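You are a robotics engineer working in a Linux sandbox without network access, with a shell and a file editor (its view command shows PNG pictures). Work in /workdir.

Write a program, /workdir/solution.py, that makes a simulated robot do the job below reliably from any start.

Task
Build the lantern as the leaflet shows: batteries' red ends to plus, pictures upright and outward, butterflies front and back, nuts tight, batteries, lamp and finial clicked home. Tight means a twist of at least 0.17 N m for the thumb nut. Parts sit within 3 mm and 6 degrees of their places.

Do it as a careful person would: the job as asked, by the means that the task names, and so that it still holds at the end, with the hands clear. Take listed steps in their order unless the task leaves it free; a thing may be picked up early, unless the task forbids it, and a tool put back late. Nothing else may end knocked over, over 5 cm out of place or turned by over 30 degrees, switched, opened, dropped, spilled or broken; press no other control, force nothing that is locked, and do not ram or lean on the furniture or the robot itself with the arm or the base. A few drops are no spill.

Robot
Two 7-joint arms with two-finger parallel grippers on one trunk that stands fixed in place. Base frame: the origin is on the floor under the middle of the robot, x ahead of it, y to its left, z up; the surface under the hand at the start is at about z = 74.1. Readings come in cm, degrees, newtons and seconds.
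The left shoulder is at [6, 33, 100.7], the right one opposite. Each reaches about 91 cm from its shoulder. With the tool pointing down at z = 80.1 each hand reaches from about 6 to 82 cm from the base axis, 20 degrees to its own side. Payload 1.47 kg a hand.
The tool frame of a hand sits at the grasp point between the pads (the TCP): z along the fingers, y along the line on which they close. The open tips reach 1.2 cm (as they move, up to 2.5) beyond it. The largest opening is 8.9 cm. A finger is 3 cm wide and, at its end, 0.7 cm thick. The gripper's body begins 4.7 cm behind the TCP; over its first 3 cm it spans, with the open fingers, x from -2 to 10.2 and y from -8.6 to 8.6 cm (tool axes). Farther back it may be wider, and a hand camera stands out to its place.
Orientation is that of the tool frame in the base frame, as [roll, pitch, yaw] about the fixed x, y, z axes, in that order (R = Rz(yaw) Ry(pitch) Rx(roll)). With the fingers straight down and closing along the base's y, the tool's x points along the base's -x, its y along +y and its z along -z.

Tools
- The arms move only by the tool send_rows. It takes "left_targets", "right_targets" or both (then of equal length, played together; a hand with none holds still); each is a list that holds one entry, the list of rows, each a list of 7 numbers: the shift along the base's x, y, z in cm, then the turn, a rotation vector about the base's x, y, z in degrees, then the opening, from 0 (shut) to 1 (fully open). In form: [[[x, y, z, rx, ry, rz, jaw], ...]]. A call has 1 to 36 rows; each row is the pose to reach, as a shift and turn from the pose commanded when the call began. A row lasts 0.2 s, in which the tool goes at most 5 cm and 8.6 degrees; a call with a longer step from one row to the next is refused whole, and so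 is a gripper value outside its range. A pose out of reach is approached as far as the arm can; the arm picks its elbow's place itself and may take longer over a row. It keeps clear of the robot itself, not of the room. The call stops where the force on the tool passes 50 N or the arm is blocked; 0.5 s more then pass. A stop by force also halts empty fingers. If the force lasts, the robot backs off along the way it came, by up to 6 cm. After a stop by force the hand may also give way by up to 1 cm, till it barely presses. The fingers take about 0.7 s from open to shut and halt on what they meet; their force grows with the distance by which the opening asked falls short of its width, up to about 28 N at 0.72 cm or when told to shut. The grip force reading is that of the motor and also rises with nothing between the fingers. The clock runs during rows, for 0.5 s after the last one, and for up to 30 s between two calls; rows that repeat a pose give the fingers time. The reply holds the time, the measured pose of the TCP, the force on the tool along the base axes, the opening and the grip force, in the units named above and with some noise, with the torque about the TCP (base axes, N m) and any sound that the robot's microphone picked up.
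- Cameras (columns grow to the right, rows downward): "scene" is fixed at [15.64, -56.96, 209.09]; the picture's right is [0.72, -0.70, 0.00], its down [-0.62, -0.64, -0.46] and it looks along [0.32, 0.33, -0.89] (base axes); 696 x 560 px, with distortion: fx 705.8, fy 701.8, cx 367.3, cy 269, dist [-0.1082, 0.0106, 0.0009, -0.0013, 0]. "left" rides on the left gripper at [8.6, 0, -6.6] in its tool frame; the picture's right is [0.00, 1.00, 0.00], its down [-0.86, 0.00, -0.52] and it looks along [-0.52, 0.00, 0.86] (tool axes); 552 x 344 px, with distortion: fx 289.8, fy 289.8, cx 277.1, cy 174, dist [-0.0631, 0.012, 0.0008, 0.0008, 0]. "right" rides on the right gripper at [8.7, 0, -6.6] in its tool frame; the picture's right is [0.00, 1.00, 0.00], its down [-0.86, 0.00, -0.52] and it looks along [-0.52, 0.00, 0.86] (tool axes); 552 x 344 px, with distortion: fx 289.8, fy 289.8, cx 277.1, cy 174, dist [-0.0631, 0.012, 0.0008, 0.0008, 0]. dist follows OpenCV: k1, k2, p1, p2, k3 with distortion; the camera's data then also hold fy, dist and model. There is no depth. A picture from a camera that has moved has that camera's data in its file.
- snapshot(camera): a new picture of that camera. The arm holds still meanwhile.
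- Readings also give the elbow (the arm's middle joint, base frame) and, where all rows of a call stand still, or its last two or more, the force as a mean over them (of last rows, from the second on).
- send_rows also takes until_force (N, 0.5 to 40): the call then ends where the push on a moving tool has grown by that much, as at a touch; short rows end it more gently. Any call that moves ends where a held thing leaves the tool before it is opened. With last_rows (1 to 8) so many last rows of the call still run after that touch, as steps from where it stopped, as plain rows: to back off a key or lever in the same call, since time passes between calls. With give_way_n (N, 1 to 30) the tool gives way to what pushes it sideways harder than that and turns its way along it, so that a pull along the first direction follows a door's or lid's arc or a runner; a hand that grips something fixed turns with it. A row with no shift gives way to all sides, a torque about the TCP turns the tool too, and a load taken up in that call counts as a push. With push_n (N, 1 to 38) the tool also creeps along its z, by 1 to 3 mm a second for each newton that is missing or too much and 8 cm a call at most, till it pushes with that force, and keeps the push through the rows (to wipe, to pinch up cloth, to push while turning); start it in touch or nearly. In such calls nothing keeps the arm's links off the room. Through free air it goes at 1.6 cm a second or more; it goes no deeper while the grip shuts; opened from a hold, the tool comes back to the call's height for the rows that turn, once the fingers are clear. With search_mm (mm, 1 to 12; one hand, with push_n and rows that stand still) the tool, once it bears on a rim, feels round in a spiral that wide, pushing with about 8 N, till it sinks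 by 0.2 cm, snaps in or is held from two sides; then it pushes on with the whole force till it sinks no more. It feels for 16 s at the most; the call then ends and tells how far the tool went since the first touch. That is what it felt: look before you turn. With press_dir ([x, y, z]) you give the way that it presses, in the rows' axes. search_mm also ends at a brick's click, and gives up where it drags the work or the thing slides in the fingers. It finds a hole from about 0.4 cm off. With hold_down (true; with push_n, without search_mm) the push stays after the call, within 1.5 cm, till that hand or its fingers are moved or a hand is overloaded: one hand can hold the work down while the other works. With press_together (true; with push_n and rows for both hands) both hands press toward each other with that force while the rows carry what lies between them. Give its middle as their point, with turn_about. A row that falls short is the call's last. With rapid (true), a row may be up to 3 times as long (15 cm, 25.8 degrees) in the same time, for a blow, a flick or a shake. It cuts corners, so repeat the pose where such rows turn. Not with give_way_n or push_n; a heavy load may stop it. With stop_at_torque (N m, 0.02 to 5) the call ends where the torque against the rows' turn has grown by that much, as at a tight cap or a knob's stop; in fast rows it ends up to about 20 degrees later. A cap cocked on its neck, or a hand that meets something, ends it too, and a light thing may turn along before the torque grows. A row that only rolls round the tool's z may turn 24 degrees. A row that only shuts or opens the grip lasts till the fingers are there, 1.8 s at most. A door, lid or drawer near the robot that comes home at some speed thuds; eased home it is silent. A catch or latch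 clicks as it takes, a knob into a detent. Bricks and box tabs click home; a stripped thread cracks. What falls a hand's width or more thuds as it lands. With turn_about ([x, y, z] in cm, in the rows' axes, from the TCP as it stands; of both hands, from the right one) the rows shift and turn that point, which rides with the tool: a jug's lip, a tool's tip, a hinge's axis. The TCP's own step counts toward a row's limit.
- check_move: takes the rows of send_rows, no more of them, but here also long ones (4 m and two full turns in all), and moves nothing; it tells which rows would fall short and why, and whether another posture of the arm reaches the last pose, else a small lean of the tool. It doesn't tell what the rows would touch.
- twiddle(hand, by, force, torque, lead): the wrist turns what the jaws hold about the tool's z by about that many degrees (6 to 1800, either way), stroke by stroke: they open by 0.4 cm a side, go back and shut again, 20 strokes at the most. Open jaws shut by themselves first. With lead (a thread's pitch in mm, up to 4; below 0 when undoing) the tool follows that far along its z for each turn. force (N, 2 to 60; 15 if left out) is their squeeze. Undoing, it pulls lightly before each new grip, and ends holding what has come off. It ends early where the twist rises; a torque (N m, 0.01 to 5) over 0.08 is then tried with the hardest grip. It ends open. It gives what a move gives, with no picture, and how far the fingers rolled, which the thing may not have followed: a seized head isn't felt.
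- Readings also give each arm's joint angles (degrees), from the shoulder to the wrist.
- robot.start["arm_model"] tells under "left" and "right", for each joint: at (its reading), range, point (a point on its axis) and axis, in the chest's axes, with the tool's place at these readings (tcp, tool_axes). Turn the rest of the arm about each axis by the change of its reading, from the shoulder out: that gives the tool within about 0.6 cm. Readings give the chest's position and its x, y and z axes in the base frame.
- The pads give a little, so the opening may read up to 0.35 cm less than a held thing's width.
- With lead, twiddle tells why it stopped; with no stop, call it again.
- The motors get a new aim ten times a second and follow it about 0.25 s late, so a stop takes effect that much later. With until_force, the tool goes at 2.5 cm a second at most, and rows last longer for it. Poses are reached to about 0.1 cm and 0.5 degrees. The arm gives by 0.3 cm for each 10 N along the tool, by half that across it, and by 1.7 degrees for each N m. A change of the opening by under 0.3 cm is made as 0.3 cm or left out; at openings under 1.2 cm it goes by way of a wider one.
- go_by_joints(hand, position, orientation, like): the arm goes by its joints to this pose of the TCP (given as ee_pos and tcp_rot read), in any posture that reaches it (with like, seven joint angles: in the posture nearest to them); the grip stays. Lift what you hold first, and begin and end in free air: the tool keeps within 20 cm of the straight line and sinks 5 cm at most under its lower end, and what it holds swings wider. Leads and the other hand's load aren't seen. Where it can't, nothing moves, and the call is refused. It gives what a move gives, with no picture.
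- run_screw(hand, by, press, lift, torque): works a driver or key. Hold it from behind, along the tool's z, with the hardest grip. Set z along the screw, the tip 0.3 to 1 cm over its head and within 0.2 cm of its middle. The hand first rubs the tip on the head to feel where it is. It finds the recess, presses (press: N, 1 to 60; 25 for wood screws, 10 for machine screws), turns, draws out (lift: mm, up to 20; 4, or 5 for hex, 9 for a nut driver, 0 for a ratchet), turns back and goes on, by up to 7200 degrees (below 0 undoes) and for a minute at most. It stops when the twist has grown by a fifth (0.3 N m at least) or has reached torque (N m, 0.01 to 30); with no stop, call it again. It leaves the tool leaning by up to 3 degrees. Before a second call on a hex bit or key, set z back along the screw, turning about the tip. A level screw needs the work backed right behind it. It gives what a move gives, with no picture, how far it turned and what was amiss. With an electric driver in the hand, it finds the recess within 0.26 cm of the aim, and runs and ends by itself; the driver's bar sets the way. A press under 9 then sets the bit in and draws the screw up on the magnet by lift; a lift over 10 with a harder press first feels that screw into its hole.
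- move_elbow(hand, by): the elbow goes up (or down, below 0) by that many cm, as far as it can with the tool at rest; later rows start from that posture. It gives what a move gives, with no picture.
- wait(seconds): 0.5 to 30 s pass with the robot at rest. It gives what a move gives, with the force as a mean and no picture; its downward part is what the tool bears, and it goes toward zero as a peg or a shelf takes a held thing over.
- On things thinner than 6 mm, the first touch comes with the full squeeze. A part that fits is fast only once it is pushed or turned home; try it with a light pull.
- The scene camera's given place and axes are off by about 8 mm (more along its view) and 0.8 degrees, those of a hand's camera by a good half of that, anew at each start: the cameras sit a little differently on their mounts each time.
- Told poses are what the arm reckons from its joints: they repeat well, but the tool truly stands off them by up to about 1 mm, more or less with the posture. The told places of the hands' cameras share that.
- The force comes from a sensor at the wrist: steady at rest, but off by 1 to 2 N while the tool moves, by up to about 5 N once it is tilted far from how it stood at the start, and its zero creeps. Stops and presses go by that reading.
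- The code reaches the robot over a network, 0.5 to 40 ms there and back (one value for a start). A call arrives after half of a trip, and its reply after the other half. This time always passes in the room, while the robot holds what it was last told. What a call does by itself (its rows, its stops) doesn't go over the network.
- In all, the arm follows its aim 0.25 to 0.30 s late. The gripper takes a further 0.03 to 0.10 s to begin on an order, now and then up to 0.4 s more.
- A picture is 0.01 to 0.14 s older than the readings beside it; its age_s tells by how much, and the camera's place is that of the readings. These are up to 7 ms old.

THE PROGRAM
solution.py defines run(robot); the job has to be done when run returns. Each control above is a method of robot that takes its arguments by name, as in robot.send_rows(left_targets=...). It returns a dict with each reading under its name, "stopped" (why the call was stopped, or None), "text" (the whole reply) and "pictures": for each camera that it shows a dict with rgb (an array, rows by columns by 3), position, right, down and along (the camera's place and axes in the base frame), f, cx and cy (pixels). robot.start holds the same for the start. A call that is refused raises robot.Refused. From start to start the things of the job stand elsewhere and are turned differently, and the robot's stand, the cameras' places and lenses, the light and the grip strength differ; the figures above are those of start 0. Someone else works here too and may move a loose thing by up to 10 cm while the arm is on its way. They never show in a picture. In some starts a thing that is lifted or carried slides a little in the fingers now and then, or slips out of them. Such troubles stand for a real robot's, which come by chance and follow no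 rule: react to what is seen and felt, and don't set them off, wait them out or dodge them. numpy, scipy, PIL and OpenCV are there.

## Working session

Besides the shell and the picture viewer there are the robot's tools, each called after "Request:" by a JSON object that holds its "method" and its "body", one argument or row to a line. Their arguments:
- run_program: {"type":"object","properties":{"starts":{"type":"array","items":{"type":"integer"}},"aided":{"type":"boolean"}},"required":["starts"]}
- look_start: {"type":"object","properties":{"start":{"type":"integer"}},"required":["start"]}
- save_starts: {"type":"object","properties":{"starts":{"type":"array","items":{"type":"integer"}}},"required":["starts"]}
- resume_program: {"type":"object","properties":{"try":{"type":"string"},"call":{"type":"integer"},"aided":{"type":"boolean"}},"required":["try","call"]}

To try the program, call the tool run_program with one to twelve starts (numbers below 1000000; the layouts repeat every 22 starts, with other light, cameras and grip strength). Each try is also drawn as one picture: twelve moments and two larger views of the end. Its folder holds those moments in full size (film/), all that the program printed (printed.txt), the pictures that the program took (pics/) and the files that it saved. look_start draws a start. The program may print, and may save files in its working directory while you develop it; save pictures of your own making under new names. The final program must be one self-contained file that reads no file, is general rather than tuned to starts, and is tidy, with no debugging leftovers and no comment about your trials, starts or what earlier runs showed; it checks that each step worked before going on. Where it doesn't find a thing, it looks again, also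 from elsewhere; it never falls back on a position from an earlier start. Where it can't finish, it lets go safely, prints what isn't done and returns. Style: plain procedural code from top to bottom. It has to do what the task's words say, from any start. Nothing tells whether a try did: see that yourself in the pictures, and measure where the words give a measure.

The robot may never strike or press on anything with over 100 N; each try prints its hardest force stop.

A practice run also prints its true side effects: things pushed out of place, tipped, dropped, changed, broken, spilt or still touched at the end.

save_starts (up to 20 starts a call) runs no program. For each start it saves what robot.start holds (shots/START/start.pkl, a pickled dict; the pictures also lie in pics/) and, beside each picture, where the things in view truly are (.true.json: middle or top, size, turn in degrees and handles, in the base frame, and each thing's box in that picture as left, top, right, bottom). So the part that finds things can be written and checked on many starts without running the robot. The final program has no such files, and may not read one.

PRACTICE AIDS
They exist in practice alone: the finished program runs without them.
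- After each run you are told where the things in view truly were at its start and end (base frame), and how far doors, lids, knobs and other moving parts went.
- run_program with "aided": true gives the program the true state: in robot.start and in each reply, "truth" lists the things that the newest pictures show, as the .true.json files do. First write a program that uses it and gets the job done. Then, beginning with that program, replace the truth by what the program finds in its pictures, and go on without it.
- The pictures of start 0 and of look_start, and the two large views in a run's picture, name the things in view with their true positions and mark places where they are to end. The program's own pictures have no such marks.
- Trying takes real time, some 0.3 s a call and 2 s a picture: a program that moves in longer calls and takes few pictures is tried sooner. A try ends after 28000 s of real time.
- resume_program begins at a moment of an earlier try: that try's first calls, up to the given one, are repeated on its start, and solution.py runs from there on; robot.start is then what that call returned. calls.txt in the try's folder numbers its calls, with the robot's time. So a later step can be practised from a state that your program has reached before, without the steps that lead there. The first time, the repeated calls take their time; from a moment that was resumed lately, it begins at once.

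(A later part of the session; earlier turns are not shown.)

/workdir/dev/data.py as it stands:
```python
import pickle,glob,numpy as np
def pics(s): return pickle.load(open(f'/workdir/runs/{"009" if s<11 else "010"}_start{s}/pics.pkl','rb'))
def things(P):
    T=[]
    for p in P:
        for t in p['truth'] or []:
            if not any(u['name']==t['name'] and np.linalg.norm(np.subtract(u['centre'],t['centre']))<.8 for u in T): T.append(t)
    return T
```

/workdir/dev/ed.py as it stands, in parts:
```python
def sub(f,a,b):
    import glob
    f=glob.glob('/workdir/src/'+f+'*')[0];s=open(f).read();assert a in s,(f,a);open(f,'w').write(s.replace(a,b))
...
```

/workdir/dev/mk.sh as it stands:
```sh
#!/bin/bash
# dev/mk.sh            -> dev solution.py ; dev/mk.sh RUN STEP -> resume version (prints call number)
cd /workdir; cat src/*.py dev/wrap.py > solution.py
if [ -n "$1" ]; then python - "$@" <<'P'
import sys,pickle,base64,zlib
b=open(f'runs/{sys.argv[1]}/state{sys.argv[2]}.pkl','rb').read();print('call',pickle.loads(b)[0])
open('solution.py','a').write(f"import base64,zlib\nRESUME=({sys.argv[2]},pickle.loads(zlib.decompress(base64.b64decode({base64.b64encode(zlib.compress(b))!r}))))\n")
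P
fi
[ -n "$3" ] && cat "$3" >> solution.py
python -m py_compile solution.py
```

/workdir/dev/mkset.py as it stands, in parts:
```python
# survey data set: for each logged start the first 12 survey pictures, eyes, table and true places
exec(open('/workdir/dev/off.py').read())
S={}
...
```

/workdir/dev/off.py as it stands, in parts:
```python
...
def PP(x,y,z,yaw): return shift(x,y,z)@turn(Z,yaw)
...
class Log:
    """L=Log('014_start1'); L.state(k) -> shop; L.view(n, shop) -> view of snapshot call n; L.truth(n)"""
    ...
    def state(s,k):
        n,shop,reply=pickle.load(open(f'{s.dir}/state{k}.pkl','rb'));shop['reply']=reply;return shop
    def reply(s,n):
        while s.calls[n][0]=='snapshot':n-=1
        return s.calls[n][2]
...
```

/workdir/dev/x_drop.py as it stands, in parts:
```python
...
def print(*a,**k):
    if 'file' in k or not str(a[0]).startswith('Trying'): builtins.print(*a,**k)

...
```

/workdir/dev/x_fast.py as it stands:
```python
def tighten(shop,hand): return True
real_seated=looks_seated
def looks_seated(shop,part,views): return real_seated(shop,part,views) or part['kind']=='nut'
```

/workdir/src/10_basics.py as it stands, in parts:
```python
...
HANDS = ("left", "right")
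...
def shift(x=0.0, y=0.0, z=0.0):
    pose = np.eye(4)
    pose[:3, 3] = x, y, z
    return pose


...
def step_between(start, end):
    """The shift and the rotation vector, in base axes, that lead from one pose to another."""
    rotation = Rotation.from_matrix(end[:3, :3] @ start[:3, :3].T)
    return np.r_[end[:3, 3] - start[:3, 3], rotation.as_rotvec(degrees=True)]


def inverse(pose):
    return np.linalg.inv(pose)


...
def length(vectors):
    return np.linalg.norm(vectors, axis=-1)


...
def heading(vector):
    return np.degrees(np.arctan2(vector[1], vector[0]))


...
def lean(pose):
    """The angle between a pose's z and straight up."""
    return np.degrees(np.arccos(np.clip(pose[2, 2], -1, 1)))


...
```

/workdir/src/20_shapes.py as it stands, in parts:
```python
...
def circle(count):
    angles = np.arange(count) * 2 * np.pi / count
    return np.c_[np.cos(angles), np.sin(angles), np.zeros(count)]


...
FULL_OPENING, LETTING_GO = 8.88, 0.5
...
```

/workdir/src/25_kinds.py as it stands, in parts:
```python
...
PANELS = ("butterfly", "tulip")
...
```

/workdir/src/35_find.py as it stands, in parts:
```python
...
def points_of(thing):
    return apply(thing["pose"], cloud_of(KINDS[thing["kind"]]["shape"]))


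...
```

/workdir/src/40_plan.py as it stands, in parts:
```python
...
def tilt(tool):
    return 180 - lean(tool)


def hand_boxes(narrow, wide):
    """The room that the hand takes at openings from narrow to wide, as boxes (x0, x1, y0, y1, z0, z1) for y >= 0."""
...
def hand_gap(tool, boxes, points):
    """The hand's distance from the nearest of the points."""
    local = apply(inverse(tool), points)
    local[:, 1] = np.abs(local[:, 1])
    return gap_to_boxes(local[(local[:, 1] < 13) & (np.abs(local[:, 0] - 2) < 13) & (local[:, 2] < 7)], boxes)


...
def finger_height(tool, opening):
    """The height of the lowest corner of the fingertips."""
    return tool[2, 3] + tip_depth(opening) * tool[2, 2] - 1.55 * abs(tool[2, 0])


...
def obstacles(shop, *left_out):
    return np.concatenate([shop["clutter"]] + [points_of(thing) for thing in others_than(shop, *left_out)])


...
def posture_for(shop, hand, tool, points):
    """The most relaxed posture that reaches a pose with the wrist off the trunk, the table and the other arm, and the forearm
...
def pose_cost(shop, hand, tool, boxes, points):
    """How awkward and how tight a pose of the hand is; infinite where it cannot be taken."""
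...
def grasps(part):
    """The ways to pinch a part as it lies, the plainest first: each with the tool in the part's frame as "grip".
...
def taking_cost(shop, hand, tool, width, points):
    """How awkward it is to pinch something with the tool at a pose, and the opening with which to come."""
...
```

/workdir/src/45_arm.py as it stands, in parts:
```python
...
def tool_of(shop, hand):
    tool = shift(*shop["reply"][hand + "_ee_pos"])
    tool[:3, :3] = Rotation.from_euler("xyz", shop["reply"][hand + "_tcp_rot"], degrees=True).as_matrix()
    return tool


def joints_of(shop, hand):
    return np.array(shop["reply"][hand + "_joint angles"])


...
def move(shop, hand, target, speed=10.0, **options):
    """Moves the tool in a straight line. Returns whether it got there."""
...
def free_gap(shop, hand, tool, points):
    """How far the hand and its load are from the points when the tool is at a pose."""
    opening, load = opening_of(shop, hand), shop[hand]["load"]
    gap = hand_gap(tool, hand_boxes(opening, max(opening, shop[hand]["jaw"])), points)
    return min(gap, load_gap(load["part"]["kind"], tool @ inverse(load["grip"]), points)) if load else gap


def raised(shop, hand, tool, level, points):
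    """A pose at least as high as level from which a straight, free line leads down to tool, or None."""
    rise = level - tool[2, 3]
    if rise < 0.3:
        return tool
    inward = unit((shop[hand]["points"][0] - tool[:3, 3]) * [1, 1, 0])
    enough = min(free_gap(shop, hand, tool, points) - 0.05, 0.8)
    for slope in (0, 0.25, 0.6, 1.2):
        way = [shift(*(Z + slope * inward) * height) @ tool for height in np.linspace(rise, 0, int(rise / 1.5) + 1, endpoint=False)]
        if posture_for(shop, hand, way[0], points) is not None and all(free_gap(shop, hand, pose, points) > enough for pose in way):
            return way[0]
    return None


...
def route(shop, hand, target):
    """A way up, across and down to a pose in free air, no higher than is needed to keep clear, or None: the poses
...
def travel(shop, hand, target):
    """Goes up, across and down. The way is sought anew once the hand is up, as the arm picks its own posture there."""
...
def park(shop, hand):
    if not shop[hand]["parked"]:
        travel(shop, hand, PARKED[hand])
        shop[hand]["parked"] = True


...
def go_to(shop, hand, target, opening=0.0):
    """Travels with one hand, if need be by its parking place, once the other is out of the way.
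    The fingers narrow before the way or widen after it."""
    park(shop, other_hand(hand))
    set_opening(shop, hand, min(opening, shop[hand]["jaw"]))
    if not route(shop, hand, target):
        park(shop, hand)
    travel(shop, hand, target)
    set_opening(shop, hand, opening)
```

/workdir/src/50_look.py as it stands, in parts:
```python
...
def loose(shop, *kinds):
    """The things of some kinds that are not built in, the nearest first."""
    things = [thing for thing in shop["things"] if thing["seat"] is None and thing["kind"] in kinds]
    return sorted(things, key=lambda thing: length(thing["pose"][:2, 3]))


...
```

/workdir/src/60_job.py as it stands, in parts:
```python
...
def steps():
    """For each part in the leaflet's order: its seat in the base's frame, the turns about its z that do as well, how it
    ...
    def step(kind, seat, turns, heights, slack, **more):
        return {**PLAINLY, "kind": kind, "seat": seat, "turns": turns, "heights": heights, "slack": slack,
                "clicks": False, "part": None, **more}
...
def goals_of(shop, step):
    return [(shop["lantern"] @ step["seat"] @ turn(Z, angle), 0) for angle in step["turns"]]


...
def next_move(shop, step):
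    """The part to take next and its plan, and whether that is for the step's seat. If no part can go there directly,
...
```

View /workdir/runs/030_start127/film.png

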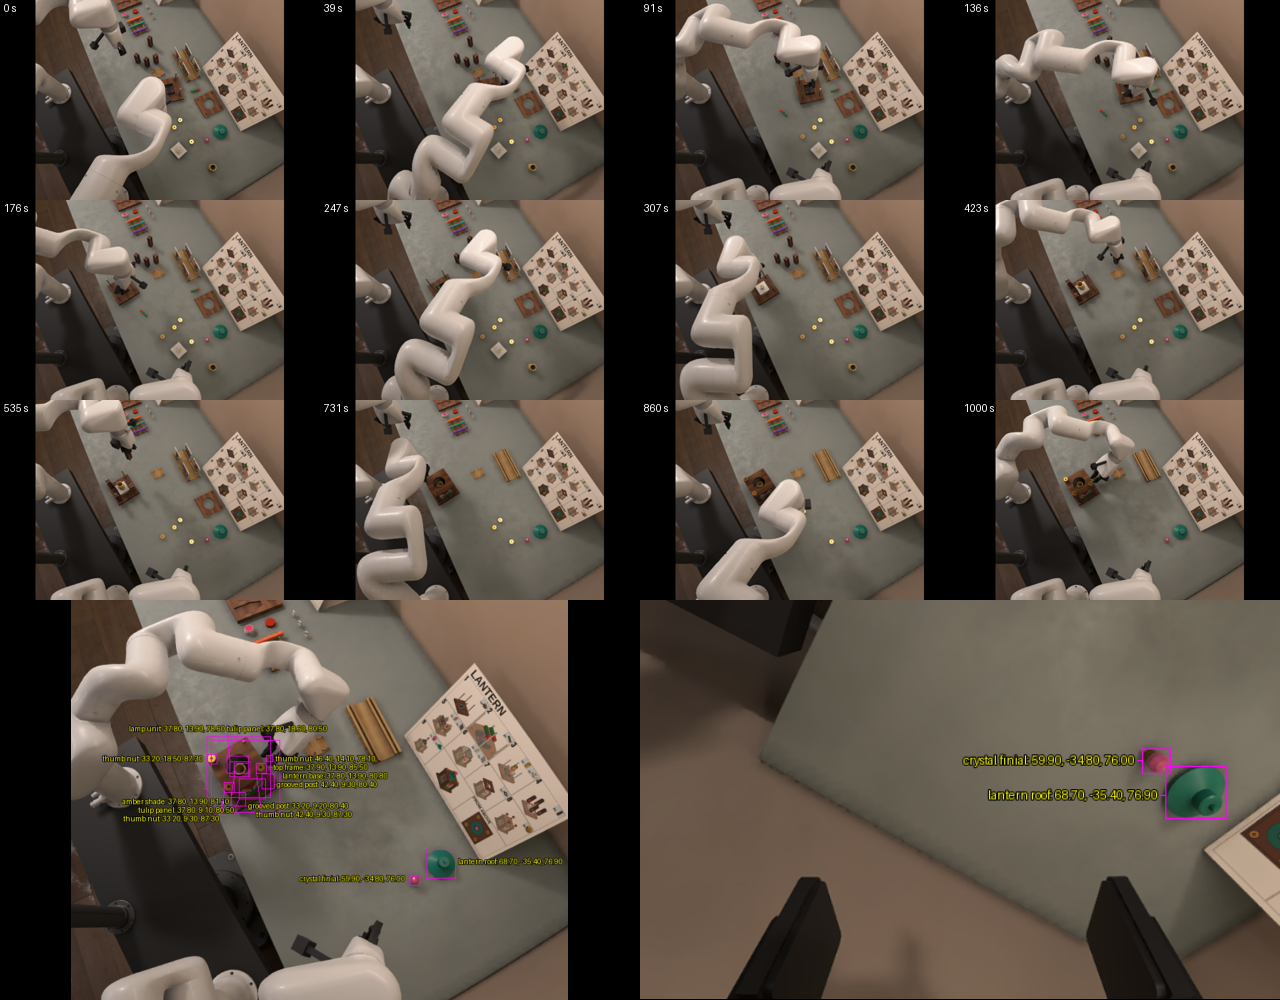

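```bash
cd /workdir && sed -n 1,60p dev/off.py | cut -c1-220; cat dev/ed.py
```

```text
import pickle,time,sys,os,glob
os.environ['OMP_NUM_THREADS']=os.environ['OPENBLAS_NUM_THREADS']='1'
sys.path.insert(0,'/workdir/dev')
for f in sorted(glob.glob('/workdir/src/*.py')): exec(compile(open(f).read(),f,'exec'))
cv2.setNumThreads(1)
import data
np.set_printoptions(precision=2,suppress=True,linewidth=200)
TRUTH=pickle.load(open('/workdir/dev/truth22.pkl','rb'))
def load(P,mounts=None):
    mounts=mounts or {h:np.eye(4) for h in HANDS};V=[]
    tab={h:np.median([p['rgb'][::8,::8] for p in P if p.get('hand','right')==h][:6] or [P[0]['rgb']],(0,1,2)).astype('f4') for h in HANDS}
    for p in P:
        h=p.get('hand','right')
        if 'tools' in p: T=p['tools'][h]; o=p['openings'][h]
        else: T=shift(*p['tcp'][0]);T[:3,:3]=p['tcp'][1]; o=p.get('opening',8.88)
        v=make_view(p,T,o,dict(mount=mounts[h],table=tab[h]));v.update(hand=h,tag=p['tag'],opening=o);V.append(v)
    return V,mounts
def PP(x,y,z,yaw): return shift(x,y,z)@turn(Z,yaw)
def crop(v,pts,size=400,pad=10,text=''):
    uv=pixels_of(v,pts);c=(uv.min(0)+uv.max(0))/2;r=(uv.max(0)-uv.min(0)).max()/2+pad;k=-size/2/r
    im=cv2.warpAffine(v['image'][:,:,::-1],np.array([[k,0,size/2-k*c[0]],[0,k,size/2-k*c[1]]]),(size,size),flags=cv2.INTER_CUBIC)
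    im=(255*(im.clip(0,255)/255)**.7).astype('u1')
    for q in (uv-c)*k+size/2: cv2.circle(im,tuple(np.round(q).astype(int).tolist()),1,(0,255,0),-1)
    cv2.putText(im,text,(3,14),0,.45,(0,255,255),1)
    return im
def tile(ims,cols=4,out='view/s.png'):
    ims=list(ims)
    while len(ims)%cols: ims.append(ims[0]*0)
    cv2.imwrite('/workdir/'+out,np.vstack([np.hstack(ims[i:i+cols]) for i in range(0,len(ims),cols)]))
class Log:
    """L=Log('014_start1'); L.state(k) -> shop; L.view(n, shop) -> view of snapshot call n; L.truth(n)"""
    def __init__(s,run):
        s.dir=sorted(glob.glob(f'/workdir/runs/{run}*'),key=len)[0];s.start,log=pickle.load(open(s.dir+'/log.pkl','rb'));log=[l for l in log if not isinstance(l[2],str)]
        import re
        txt=open(s.dir+('/trace.txt' if os.path.exists(s.dir+'/trace.txt') else '/printed.txt')).read();s.txt=txt
        last=int(re.findall(r'#(\d+) t\d+ END',txt)[-1]);s.calls={last-len(log)+1+i:l for i,l in enumerate(log)}
    def state(s,k):
        n,shop,reply=pickle.load(open(f'{s.dir}/state{k}.pkl','rb'));shop['reply']=reply;return shop
    def reply(s,n):
        while s.calls[n][0]=='snapshot':n-=1
        return s.calls[n][2]
    def view(s,n,shop):
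        name,kw,r=s.calls[n];h=kw['camera'];p=dict(r['pictures'][h]);p['rgb']=cv2.imdecode(p['rgb'],-1);q={'reply':s.reply(n)}
        v=make_view(p,tool_of(q,h),opening_of(q,h),shop[h]['eye']);v['hand']=h;return v
    def truth(s,n): return s.calls[n][2].get('truth')
    def snaps(s,a=0,b=1e9): return [n for n,c in s.calls.items() if c[0]=='snapshot' and a<=n<=b]
def drawn(v,things=(),text='',k=1.0):
    im=(255*(v['image'][:,:,::-1].clip(0,255)/255)**.7).astype('u1');im=cv2.resize(im,None,fx=k,fy=k,interpolation=cv2.INTER_CUBIC)
    for t in things:
        e=visible_edges(v,KINDS[t['kind']]['shape'],t['pose'],screens_of([o for o in things if o is not t]))
        for q in (pixels_of(v,apply(t['pose'],e[:,:3]))+.5)*k-.5: im[int(round(q[1])),int(round(q[0]))]=(0,255,0)
    cv2.putText(im,text,(3,14),0,.5,(0,255,255),1);return im
class Replay:
    """Fake robot that answers with the logged replies from call n on."""
    class Refused(Exception): pass
    def __init__(s,L,n=0): s.L=L;s.n=n;s.start=L.start
    def __getattr__(s,name):
        def call(**kw):
            s.n+=1;nm,k,r=s.L.calls[s.n];assert nm==name,(s.n,nm,name)
            return {**r,'pictures':{c:{**p,'rgb':cv2.imdecode(p['rgb'],-1)} for c,p in r['pictures'].items()}}
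def sub(f,a,b):
    import glob
    f=glob.glob('/workdir/src/'+f+'*')[0];s=open(f).read();assert a in s,(f,a);open(f,'w').write(s.replace(a,b))
def func(f,name,new):
    import glob,re
    f=glob.glob('/workdir/src/'+f+'*')[0];s=open(f).read();a=s.index('def '+name+'(');m=re.search(r'\n\n\n\S',s[a:]);b=a+m.start()+1 if m else len(s)
    open(f,'w').write(s[:a]+new.strip('\n')+'\n'+s[b:] if new else s[:a]+s[b+2:])
```

```bash
cd /workdir && cat > /tmp/t127.py <<'E'
exec(open('/workdir/dev/off.py').read())
L=Log('030_start127');shop=L.state(16);step=steps()[16]
nut=loose(shop,'nut')[0];nut['pose']=PP(46.49,14.09,74.4,0)
shop['reply']=L.reply(637)
part,plan,direct=next_move(shop,step);print(direct,plan['hand'],plan['cost'],(part['pose']@plan['grip']).round(2))
shop['reply']=L.reply(646);hand='left';tool=tool_of(shop,hand);print(tool)
shop['right']['parked']=True;shop['left']['jaw']=0
shop[hand]['load']={**plan,'part':nut,'source':nut['pose'],'grip':inverse(shift(z=3)@nut['pose'])@tool}
points=obstacles(shop,nut);print('gap',free_gap(shop,hand,tool,points),joints_of(shop,hand))
for h in range(0,26,2):
    T=shift(z=h)@tool;print(h,round(free_gap(shop,hand,T,points),2),posture_for(shop,hand,T,points))
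target=shift(z=3)@plan['goal']@plan['grip'];print(target)
for lv in range(0,50,5):
    print(lv,raised(shop,hand,tool,shop['table']+lv,points) is not None,raised(shop,hand,target,shop['table']+lv,points) is not None)
print(route(shop,hand,target) is not None)
E
timeout 300 python /tmp/t127.py 2>&1 | cut -c1-200 | head -60
```

```text
False left 17.809923196127148 [[-0.57  0.   -0.82 47.48]
 [ 0.    1.    0.   14.09]
 [ 0.82  0.   -0.57 77.36]
 [ 0.    0.    0.    1.  ]]
[[-0.6   0.02 -0.8  47.32]
 [ 0.02  1.    0.02 14.08]
 [ 0.8  -0.   -0.6  80.33]
 [ 0.    0.    0.    1.  ]]
gap 1.1729865567977242 [   5.1   54.5   18.5   71.9    2.6  105.4 -158.5]
0 1.17 [   3.02   55.16   21.96   71.83    0.53  105.4  -157.  ]
2 1.23 [   3.36   53.16   21.39   71.67    1.59  107.32 -157.  ]
4 1.12 [   3.8    51.3    20.71   71.21    2.66  109.38 -157.  ]
6 0.33 [   4.36   49.61   19.88   70.45    3.75  111.58 -157.  ]
8 1.48 [   5.04   48.09   18.89   69.39    4.87  113.92 -157.  ]
10 1.48 [   5.85   46.76   17.7    67.99    6.02  116.4  -157.  ]
12 2.73 [   6.82   45.64   16.28   66.24    7.23  119.03 -157.  ]
14 3.87 [   6.44   45.04   17.15   64.15    7.4   121.69 -156.  ]
16 5.87 [   7.75   44.38   15.21   61.58    8.82  124.67 -156.  ]
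18 7.87 [   7.81   44.29   15.5    58.54    9.3   127.7  -155.  ]
20 9.87 [   9.56   44.31   12.73   54.78   11.12  131.19 -155.  ]
22 11.87 [  10.24   45.04   11.96   50.2    12.22  134.89 -154.  ]
24 13.87 [  10.24   46.68   12.89   44.28   12.79  139.01 -152.  ]
[[-0.57  0.   -0.82 42.99]
 [ 0.    1.    0.   -2.  ]
 [ 0.82  0.   -0.57 80.32]
 [ 0.    0.    0.    1.  ]]
0 True True
5 True True
10 True True
15 False True
20 False True
25 False True
30 False True
35 False True
40 False True
45 False True
False
```

```bash
cd /workdir && cat > /tmp/e.py <<'E'
exec(open('/workdir/dev/ed.py').read())
sub('45','''    for slope in (0, 0.25, 0.6, 1.2):
        way = [shift(*(Z + slope * inward) * height) @ tool for height''','''    for slant in [*np.outer([0, 0.25, 0.6, 1.2], inward), *0.35 * circle(8)]:
        way = [shift(*(Z + slant) * height) @ tool for height''')
sub('45','''    if not route(shop, hand, target):
        park(shop, hand)
    travel(shop, hand, target)
    set_opening''','''    if length(step_between(tool_of(shop, hand), target) / [1, 1, 1, 3, 3, 3]) < 1.2:
        move(shop, hand, target, 4)
    else:
        if not route(shop, hand, target):
            park(shop, hand)
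        travel(shop, hand, target)
    set_opening''')
E
python /tmp/e.py; timeout 300 python /tmp/t127.py 2>&1 | cut -c1-200 | tail -11
awk '/cannot be reached/{print NR}' runs/030_start130/trace.txt; grep -v '^   \.' runs/030_start130/trace.txt | grep -v ' lantern ' | grep -B8 -A12 'cannot be reached' | cut -c1-200
```

```text
0 True True
5 True True
10 True True
15 True True
20 True True
25 False True
30 False True
35 False True
40 False True
45 False True
True
363
#306 t499 === STEP 8.0 butterfly cpu 81.93
#306 t499 take butterfly right 7.42 tilt 9.88 10.0 7.8 [70.49 -3.61 74.46]
#313 t513 near butterfly 0.75 0.56 [-0.03 0.01 0.0 0.0 -0.0 0.04]
#323 t525 load butterfly 0.83 [-0.05 -0.02 0.13 -0.31 -0.54 -0.24]
#325 t526 load butterfly 0.84 [0.0 0.02 -0.01 -0.03 0.03 -0.12]
#327 t531 in butterfly 4.2
#330 t534 seated butterfly 0.79 [0.0 -0.02 0.09 -0.11 -0.02 0.22]
#330 t534 === STEP 9.0 tulip cpu 82.95
#330 t534 TROUBLE the tulip cannot be reached
#345 t604 candidate tulip 0.0 [69.75 6.98 74.52] 1.14 0.63
#351 t617 confirm tulip [69.95 7.05 74.47] 2.36 0.61
#351 t617 candidate tulip 0.0 [76.96 -3.24 74.44] 0.88 0.47
#353 t621 confirm tulip [77.04 -3.1 74.15] 0.42 0.57
#353 t621 take tulip right 6.85 tilt 12.36 10.0 7.8 [69.95 7.05 74.47]
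#361 t632 near tulip 0.61 0.47 [0.08 0.0 0.01 0.0 0.0 -0.1]
#369 t645 load tulip 0.58 [-0.14 0.02 0.04 0.2 1.18 0.44]
#371 t646 load tulip 0.6 [-0.02 -0.02 0.01 0.01 0.07 -0.09]
#373 t651 in tulip 4.17
#376 t653 seated tulip 0.46 [-0.01 -0.02 0.01 0.19 0.24 -0.08]
#376 t653 === STEP 10.0 butterfly cpu 159.88
#376 t653 take butterfly left 7.87 tilt 10.55 10.0 7.8 [76.51 7.39 74.46]
```

```bash
cd /workdir && cat > /tmp/t130.py <<'E'
exec(open('/workdir/dev/off.py').read())
L=Log('030_start130');shop=L.state(9);step=steps()[9]
for t in shop['things']:
    if t['kind'] in PANELS or t['kind']=='rack': print(t['kind'],t['pose'][:3,3],round(lean(t['pose']),1),round(heading(t['pose'][:3,0])),t['seat'] is not None)
print(shop['table'],shop['lantern'][:3,3],heading(shop['lantern'][:3,0]))
goals=goals_of(shop,step)
for part in loose(shop,'tulip'):
    points=obstacles(shop,part);beside=points[points[:,2]>points_of(part)[:,2].min()+.4]
    for g,h in itertools.product(grasps(part),HANDS):
        tk=taking_cost(shop,h,part['pose']@g['grip'],g['width'],beside)
        tool=goals[0][0]@g['grip'];slide=max(shop['table']+step['ledge']-finger_height(tool,g['width']),0);b=hand_boxes(g['width'],g['width']+LETTING_GO)
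        T=shift(z=slide)@tool
        print(h,round(g['width'],1),round(tilt(tool)),round(heading(-tool[:3,0])),np.round(tk[0],1),round(slide,1),round(pose_cost(shop,h,T,b,points),1),round(hand_gap(T,b,points),2),round(pose_cost(shop,h,shift(z=13)@tool,b,points),1))
    break
E
timeout 300 python /tmp/t130.py 2>&1 | cut -c1-200 | head -70; grep -v '^   \.' runs/030_start130/trace.txt | head -30 | cut -c1-160
```

```text
butterfly [76.51  7.39 74.46] 0.6 -86 False
butterfly [ 56.15 -13.46  75.67] 0.0 8 True
tulip [69.77  6.97 74.46] 0.8 -86 False
rack [73.53  1.92 73.69] 0.2 -87 False
73.8639354964557 [55.5  -8.9  73.87] 8.106046330917192
left 7.8 0 -172 0.5 3.8 3.0 0.29 inf
right 7.8 0 -172 inf 3.8 3.0 0.29 0.5
left 7.8 0 8 0.5 3.8 3.0 0.29 inf
right 7.8 0 8 inf 3.8 3.2 0.29 0.6
left 7.8 0 -172 0.5 3.3 3.0 0.29 inf
right 7.8 0 -172 inf 3.3 3.0 0.29 0.5
left 7.8 0 8 0.5 3.3 3.0 0.29 inf
right 7.8 0 8 inf 3.3 3.2 0.29 0.6
left 7.8 10 -172 0.5 4.1 inf 0.49 inf
right 7.8 10 -172 inf 4.1 2.2 0.49 0.5
left 7.8 10 8 0.5 4.1 inf 0.49 inf
right 7.8 10 8 inf 4.1 2.3 0.49 0.7
left 7.8 10 -172 inf 4.1 2.2 0.49 0.5
right 7.8 10 -172 inf 4.1 2.2 0.49 0.5
left 7.8 10 8 inf 4.1 2.2 0.49 0.5
right 7.8 10 8 inf 4.1 2.2 0.49 0.6
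left 7.8 10 -172 0.5 3.6 inf 0.5 inf
right 7.8 10 -172 inf 3.6 2.1 0.5 0.5
left 7.8 10 8 0.5 3.6 inf 0.5 inf
right 7.8 10 8 inf 3.6 2.3 0.5 0.7
left 7.8 10 -172 inf 3.6 2.1 0.5 0.5
right 7.8 10 -172 inf 3.6 2.1 0.5 0.5
left 7.8 10 8 inf 3.6 2.1 0.5 0.5
right 7.8 10 8 inf 3.6 2.2 0.5 0.6
left 7.8 20 -172 0.5 4.3 inf 0.62 inf
right 7.8 20 -172 0.5 4.3 1.9 0.62 inf
left 7.8 20 8 0.5 4.3 inf 0.62 inf
right 7.8 20 8 0.5 4.3 2.1 0.62 inf
left 7.8 20 -172 inf 4.3 1.9 0.62 0.5
right 7.8 20 -172 inf 4.3 1.8 0.62 0.5
left 7.8 20 8 inf 4.3 1.9 0.62 0.5
right 7.8 20 8 inf 4.3 1.9 0.62 0.5
left 7.8 20 -172 0.5 3.8 inf 0.65 inf
right 7.8 20 -172 0.5 3.8 1.8 0.65 inf
left 7.8 20 8 0.5 3.8 inf 0.65 inf
right 7.8 20 8 0.5 3.8 2.0 0.65 inf
left 7.8 20 -172 inf 3.8 1.8 0.65 0.5
right 7.8 20 -172 inf 3.8 1.8 0.65 0.5
left 7.8 20 8 inf 3.8 1.8 0.65 0.5
right 7.8 20 8 inf 3.8 1.8 0.65 0.5
left 7.8 28 -172 0.5 4.5 inf 0.65 inf
right 7.8 28 -172 0.5 4.5 inf 0.65 inf
left 7.8 28 8 0.5 4.5 inf 0.65 inf
right 7.8 28 8 0.5 4.5 inf 0.65 inf
left 7.8 28 -172 inf 4.5 1.8 0.65 0.5
right 7.8 28 -172 inf 4.5 1.8 0.65 0.5
left 7.8 28 8 inf 4.5 1.8 0.65 0.5
right 7.8 28 8 inf 4.5 1.8 0.65 0.5
left 7.8 28 -172 0.5 4.0 inf 0.71 inf
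right 7.8 28 -172 0.5 4.0 inf 0.71 inf
left 7.8 28 8 0.5 4.0 inf 0.71 inf
right 7.8 28 8 0.5 4.0 inf 0.71 inf
left 7.8 28 -172 inf 4.0 1.7 0.71 0.5
right 7.8 28 -172 inf 4.0 1.7 0.71 0.5
left 7.8 28 8 inf 4.0 1.7 0.71 0.5
right 7.8 28 8 inf 4.0 1.7 0.71 0.5
left 7.8 35 -172 0.6 4.6 inf 0.63 inf
right 7.8 35 -172 0.5 4.6 inf 0.63 inf
left 7.8 35 8 0.6 4.6 inf 0.63 inf
right 7.8 35 8 0.5 4.6 inf 0.63 inf
left 7.8 35 -172 inf 4.6 1.9 0.63 0.6
right 7.8 35 -172 inf 4.6 2.0 0.63 0.5
left 7.8 35 8 inf 4.6 1.9 0.63 0.6
right 7.8 35 8 inf 4.6 2.0 0.63 0.5
left 7.8 35 -172 0.6 4.1 inf 0.71 inf
#37 t52 found [('but', 0.34), ('tul', 0.37), ('tul', 0.32), ('rac', 0.26)] 22.0
#50 t110 === STEP 0.0 battery cpu 48.98
#50 t110 take battery right 2.9 tilt 0.06 0.0 1.4 [48.68 11.35 74.57]
#57 t122 near battery 0.85 0.66 [-0.07 -0.0 -0.0 0.0 -0.0 0.1]
#67 t135 load battery 0.55 [-0.02 0.02 -0.03 -0.0 -0.61 0.13]
#67 t135 lantern 0.62 [-0.02 -0.03 0.03 -0.0 -0.0 -0.32] 761.0
#69 t138 load battery 0.65 [0.01 -0.03 0.06 -0.0 0.78 0.2]
#69 t138 lantern 0.69 [0.03 0.1 0.03 -0.0 -0.0 0.42] 508.0
#72 t141 touch battery 0.53
#72 t141 in battery 0.53
#73 t143 pushed 12.0 0.0
#74 t144 pushed 22.0 1.0
#77 t148 lantern 0.65 [0.03 -0.06 -0.03 -0.0 -0.0 0.11] 817.0
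#77 t148 seated battery 0.79 [0.05 -0.03 0.24 -0.03 0.2 -0.01]
#77 t148 === STEP 1.0 battery cpu 50.05
#77 t148 take battery left 5.32 tilt 0.11 0.0 1.4 [75.0 30.89 74.57]
#84 t158 near battery 0.78 0.72 [0.04 -0.04 0.0 0.0 -0.0 -0.11]
#90 t166 TROUBLE the hand was stopped on its way across
#99 t181 lantern 0.56 [4.27 1.4 0.05 -0.0 0.0 0.03] 851.0
#99 t181 lantern 0.56 [3.65 -2.55 0.05 -0.0 0.0 0.01] 851.0
#99 t181 lantern 0.56 [-0.3 -1.92 0.05 -0.0 0.0 0.01] 851.0
#99 t181 lantern 0.56 [0.0 -0.0 0.05 -0.0 0.0 0.0] 852.0
#105 t199 gone tulip
#105 t199 candidate battery 0.0 [73.96 35.43 74.54] 90.01 0.83
#111 t214 confirm battery [74.02 35.42 74.55] 90.05 0.82
#111 t214 take battery left 4.92 tilt 0.05 0.0 1.4 [74.02 35.42 74.57]
#116 t224 near battery 0.93 0.09 [-0.1 -0.17 0.0 0.0 -0.0 0.83]
#116 t224 TROUBLE the battery was not seen between the fingers
#124 t241 lantern 0.55 [4.26 1.36 0.03 -0.0 0.0 -0.07] 851.0
#124 t241 lantern 0.55 [0.0 -0.0 0.03 -0.0 0.0 0.0] 852.0
```

```bash
cd /workdir && cat src/50*.py; grep -h -c 'gone ' runs/0{26,27,28,29,30}_*/trace.txt | tr '\n' ' '; grep 'gone ' runs/0{26,27,28,29,30}_*/trace.txt | cut -c1-100
```

```text
# ---------------------------------------------------------------- looking round

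TABLE_MIDDLE, TABLE_REACH = (62, -10), (38, 58)
SURVEY = ((-5, 36, -10), (-5, 58, 0), (18, 59, 0), (38, 59, 0), (42, 40, -10), (18, 36, -10))


def survey_views(shop, pitched=0):
    """Pictures of the whole table by both hands, from places given by bearing and distance from the shoulder."""
    views = []
    for hand in HANDS:
        for bearing, distance, pitch in SURVEY:
            position = shop[hand]["points"][0] + apply(turn(Z, -SIDE[hand] * bearing), [distance, 0, 4])
            go_to(shop, hand, tool_at(position, SIDE[hand] * (20 - bearing), pitch + pitched), FULL_OPENING)
            views.append(look(shop, hand))
    return views


def viewpoints(shop, hand, point, distance):
    """Poses from which a hand's camera looks at a point from a distance: the handiest first."""
    points, boxes = obstacles(shop), hand_boxes(0, FULL_OPENING)
    tools = [tool_at(point, yaw, pitch) @ shift(0.52 * distance - 8.6, 0, 6.6 - 0.86 * distance)
             for yaw in range(0, 360, 30) for pitch in (-10, 5, 20)]
    tools = [tool for tool in tools if abs(tool[1, 3]) < max(38, abs(point[1])) and hand_gap(tool, boxes, points) > 3]
    costs = [tilt(tool) / 10 + pose_cost(shop, hand, tool, boxes, points) for tool in tools]
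    return [tools[index] for index in np.argsort(costs) if costs[index] < np.inf]


def views_of(shop, point, count, distance, hands=HANDS):
    """Pictures of a point from several sides: by the hand that is at work unless only the other gets there, and from
    farther off where there is no room."""
    views = []
    for farther, hand in itertools.product((0, 6, 12), sorted(hands, key=lambda hand: shop[hand]["parked"])):
        for tool in viewpoints(shop, hand, point, distance + farther) if len(views) < count else ():
            if len(views) < count and all(tool[:3, 1] @ view["tool"][:3, 1] < 0.3 for view in views) and route(shop, hand, tool):
                go_to(shop, hand, tool, FULL_OPENING)
                views.append(look(shop, hand))
    return views


def place_lantern(shop, pose):
    """Notes where the base stands, with all that is built on it."""
    shop["lantern"] = pose
    for thing in built(shop):
        thing["pose"] = pose @ thing["seat"]


def built(shop):
    return [thing for thing in shop["things"] if thing["seat"] is not None]


def loose(shop, *kinds):
    """The things of some kinds that are not built in, the nearest first."""
    things = [thing for thing in shop["things"] if thing["seat"] is None and thing["kind"] in kinds]
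    return sorted(things, key=lambda thing: length(thing["pose"][:2, 3]))


def count_missing(shop, kind):
    return KINDS[kind]["count"] - sum(thing["kind"] == kind for thing in shop["things"])


def calibrate_on_base(shop, base, earlier_views, count):
    """Has each hand look at the base from several sides, which gives its camera's mount and the table's height."""
    heights = []
    for hand in sorted(HANDS, key=lambda hand: shop[hand]["parked"]):
        views = views_of(shop, base["pose"][:3, 3] + 3 * Z, count, 26, [hand])
        views += [view for view in earlier_views if view["mount"] is shop[hand]["eye"]["mount"]]
        if views:
            base["pose"] = plus_side(views, calibrate(views, calibrate(views, base["pose"])))
            heights.append(base["pose"][2, 3])
    shop["table"] = np.mean(heights)


def find_missing(shop, views):
    """Adds to the shop's things those that are not known and show in the views as they were laid out."""
    for kind in KINDS:
        missing = count_missing(shop, kind)
        panels = [thing["pose"] for thing in loose(shop, *PANELS)]
        if missing and kind == "rack" and len(panels) == 4:
            centre = np.mean(panels, axis=0)
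            pose = shift(*centre[:2, 3], shop["table"]) @ turn(Z, heading(centre[:, 0]))
            shop["things"].append(examined(views, kind, pose, shop["things"]))
            for panel in panels:
                panel[2, 3] = (pose @ IN_RACK)[2, 3]
        elif missing and kind != "rack":
            how = RACKED if kind in PANELS else AS_LAID
            shop["things"] += find(views, kind, np.r_[TABLE_MIDDLE, shop["table"]], TABLE_REACH, shop["things"], missing, how)


def apart_from_things(shop, points):
    known = np.concatenate([points_of(thing)[::3, :2] for thing in shop["things"]])
    return np.array([point for point in points if length(known - point[:2]).min() > 2]).reshape(-1, 3)


def find_clutter(shop, views):
    """Points on whatever else lies on the table, and beyond its edge."""
    grid = np.stack(np.meshgrid(np.arange(18.0, 80), np.arange(-44.0, 52), [shop["table"] + 0.6]), -1)[:, :, 0]
    covered = cv2.morphologyEx(np.uint8(colour_map(views, "bare", grid) < 0.25), cv2.MORPH_OPEN, np.ones((3, 3), np.uint8))
    points = apart_from_things(shop, grid[covered > 0])
    shop["clutter"] = np.r_[points, points + Z]


def find_base(shop, views):
    """Finds the base, if it shows, and sets up the cameras by it. The leaflet is only sought to keep the hands off it."""
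    for hand in HANDS:
        own = [view for view in views if view["mount"] is shop[hand]["eye"]["mount"]]
        shop[hand]["eye"]["table"][:] = np.median([view["image"][::8, ::8] for view in own], axis=(0, 1, 2))
        calibrate(own)
        calibrate(own)
    roughly = {**AS_LAID, "slack": (0.6, 0.2, 0.2), "least": 0.2}
    for base in find(views, "base", np.r_[TABLE_MIDDLE, shop["table"]], TABLE_REACH, [], 1, roughly):
        shop["table"] = base["pose"][2, 3]
        shop["things"] = [base] + find(views, "leaflet", np.r_[TABLE_MIDDLE, shop["table"]], TABLE_REACH, [base], 1, AS_LAID)
        calibrate_on_base(shop, base, views, 2)
        shop["things"] = [base]


def survey(shop):
    """Finds the kit and the clutter round it, looking again from other angles while anything is missing."""
    views, shop["things"] = [], []
    for pitched in (0, 8, -6):
        views += survey_views(shop, pitched)
        if not shop["things"]:
            find_base(shop, views)
        if shop["things"]:
            find_missing(shop, views)
            find_clutter(shop, views)
        if not any(count_missing(shop, kind) for kind in KINDS):
            break
    note("found", [(thing["kind"][:3], round(float(thing["quality"]), 2)) for thing in shop["things"] if thing["quality"] < 0.4], len(shop["things"]))


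def confirm(shop, thing, kind):
    """Adds a thing to the shop's as a part of a kind, if new and nearer pictures bear it out.
    A nut has to show more clearly on other things than on the table, as some woods have its colour."""
    others, middle = shop["things"], points_of(thing).mean(axis=0)
    try:
        shop["things"] = others + [thing]
        views = views_of(shop, middle, 3, 22)
    finally:
        shop["things"] = others
    nearby = find(views, kind, np.r_[middle[:2], shop["table"]], (4, 4), others, 1, FALLEN)
    thing = max(nearby + [examined(views, thing["kind"], thing["pose"], others, PROPPED["slack"])],
                key=lambda seen: seen["quality"] - np.clip(shop["table"] - points_of(seen)[:, 2].min(), 0, 0.4) / 2)
    note("confirm", thing["kind"], thing["pose"][:3, 3], lean(thing["pose"]), thing["quality"])
    doubtful = kind == "nut" and length((obstacles(shop) - points_of(thing).mean(axis=0))[:, :2]).min() < 1
    if thing["quality"] > FALLEN["least"] + 0.2 * doubtful:
        if thing["kind"] == "panel's back":
            thing["pose"] = way_round(views, kind, thing["pose"])
        shop["things"].append({**thing, "kind": kind})


def find_lost(shop, views, middle, reach):
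    """Looks in the views for the parts that are missing or have left their places."""
    for thing in loose(shop, *PARTS):
        if colour_support(views, *screens_of([thing])[0], screens_of(others_than(shop, thing)), unseen=1) < 0.15:
            note("gone", thing["kind"])
            shop["things"] = others_than(shop, thing)
    for how, kind in itertools.product((FALLEN, PROPPED), PARTS):
        if count_missing(shop, kind):
            for thing in find(views, kind, np.r_[middle[:2], shop["table"]], reach, shop["things"], 3, how):
                note("candidate", thing["kind"], how is PROPPED, thing["pose"][:3, 3], lean(thing["pose"]), thing["quality"])
                if count_missing(shop, kind):
                    confirm(shop, thing, kind)
    shop["clutter"] = apart_from_things(shop, shop["clutter"])


def search(shop, part):
    """Looks for a part: first where it was last known, if anywhere, and where it was going, then over the whole table."""
    kind, last = part["kind"], part.get("pose")
    views = [] if last is None else views_of(shop, np.r_[last[:2, 3], shop["table"] + 2], 3, 32)
    shop["things"], shop["in doubt"] = others_than(shop, part), None
    if "goal" in part:
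        arrived = examined(views, kind, part["goal"], shop["things"], PROPPED["slack"])
        if arrived["quality"] > PROPPED["least"]:
            confirm(shop, arrived, kind)
    if views:
        find_lost(shop, views, last[:2, 3], (18, 18))
    for pitched in (4, -6):
        if count_missing(shop, kind):
            find_lost(shop, survey_views(shop, pitched), TABLE_MIDDLE, TABLE_REACH)


def lantern_sights(shop, views):
    """For each view that should show enough of them, the edges of all that is built, in the base's frame."""
    sights = []
    for view in views:
        seen = [(thing["seat"], visible_edges(view, *screens_of([thing])[0], screens_of(others_than(shop, thing)))) for thing in built(shop)]
        sights.append((view, np.concatenate([np.c_[apply(seat, edges[:, :3]), edges[:, 3:] @ seat[:3, :3].T] for seat, edges in seen])))
    return [sight for sight in sights if len(sight[1]) >= 80]


def fit_lantern(shop, views, spread, offsets=((0, 0),)):
    """Moves the lantern to where all that is built fits the views best, seeking from these offsets. Returns the support."""
    sights, best = lantern_sights(shop, views), 0.15
    for start in [shift(x, y, shop["table"] - shop["lantern"][2, 3]) @ shop["lantern"] for x, y in offsets if sights]:
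        before = [inverse(camera_of(view)) @ start for view, _ in sights]
        step, support = fit(sights, lambda step: before @ from_step(step), [spread, spread, 0.05, 0, 0, 7 * spread])
        if support > best:
            place_lantern(shop, start @ from_step(step))
            best = support
            note("lantern", support, step, len(sights[0][1]))
    return best


def measure_lantern(shop, views):
    """Finds the lantern anew, as it shifts a little while it is worked on. Returns whether it was seen."""
    return any(fit_lantern(shop, views, spread) > 0.35 for spread in (0.25, 0.8, 1.5)) or fit_lantern(shop, views, 0.4) > LEAST_SUPPORT


def search_lantern(shop):
    """Looks from several sides whether the lantern has been moved farther."""
    views = views_of(shop, shop["lantern"][:3, 3] + 4 * Z, 3, 36)
    fit_lantern(shop, views, 1.2, itertools.product(range(-12, 13, 2), repeat=2))
    measure_lantern(shop, views)
0 0 0 0 0 0 0 0 0 0 0 0 0 0 0 0 0 0 0 0 0 1 0 0 0 0 0 0 0 0 0 0 0 0 0 0 0 0 0 0 0 0 0 0 0 0 0 0 1 0 0 0 0 0 runs/028_start104/trace.txt:#462 t665 gone finial
runs/030_start130/trace.txt:#105 t199 gone tulip
```

```bash
cd /workdir && dev/mk.sh "" "" dev/x_fast.py
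```

```text
(no output)
```

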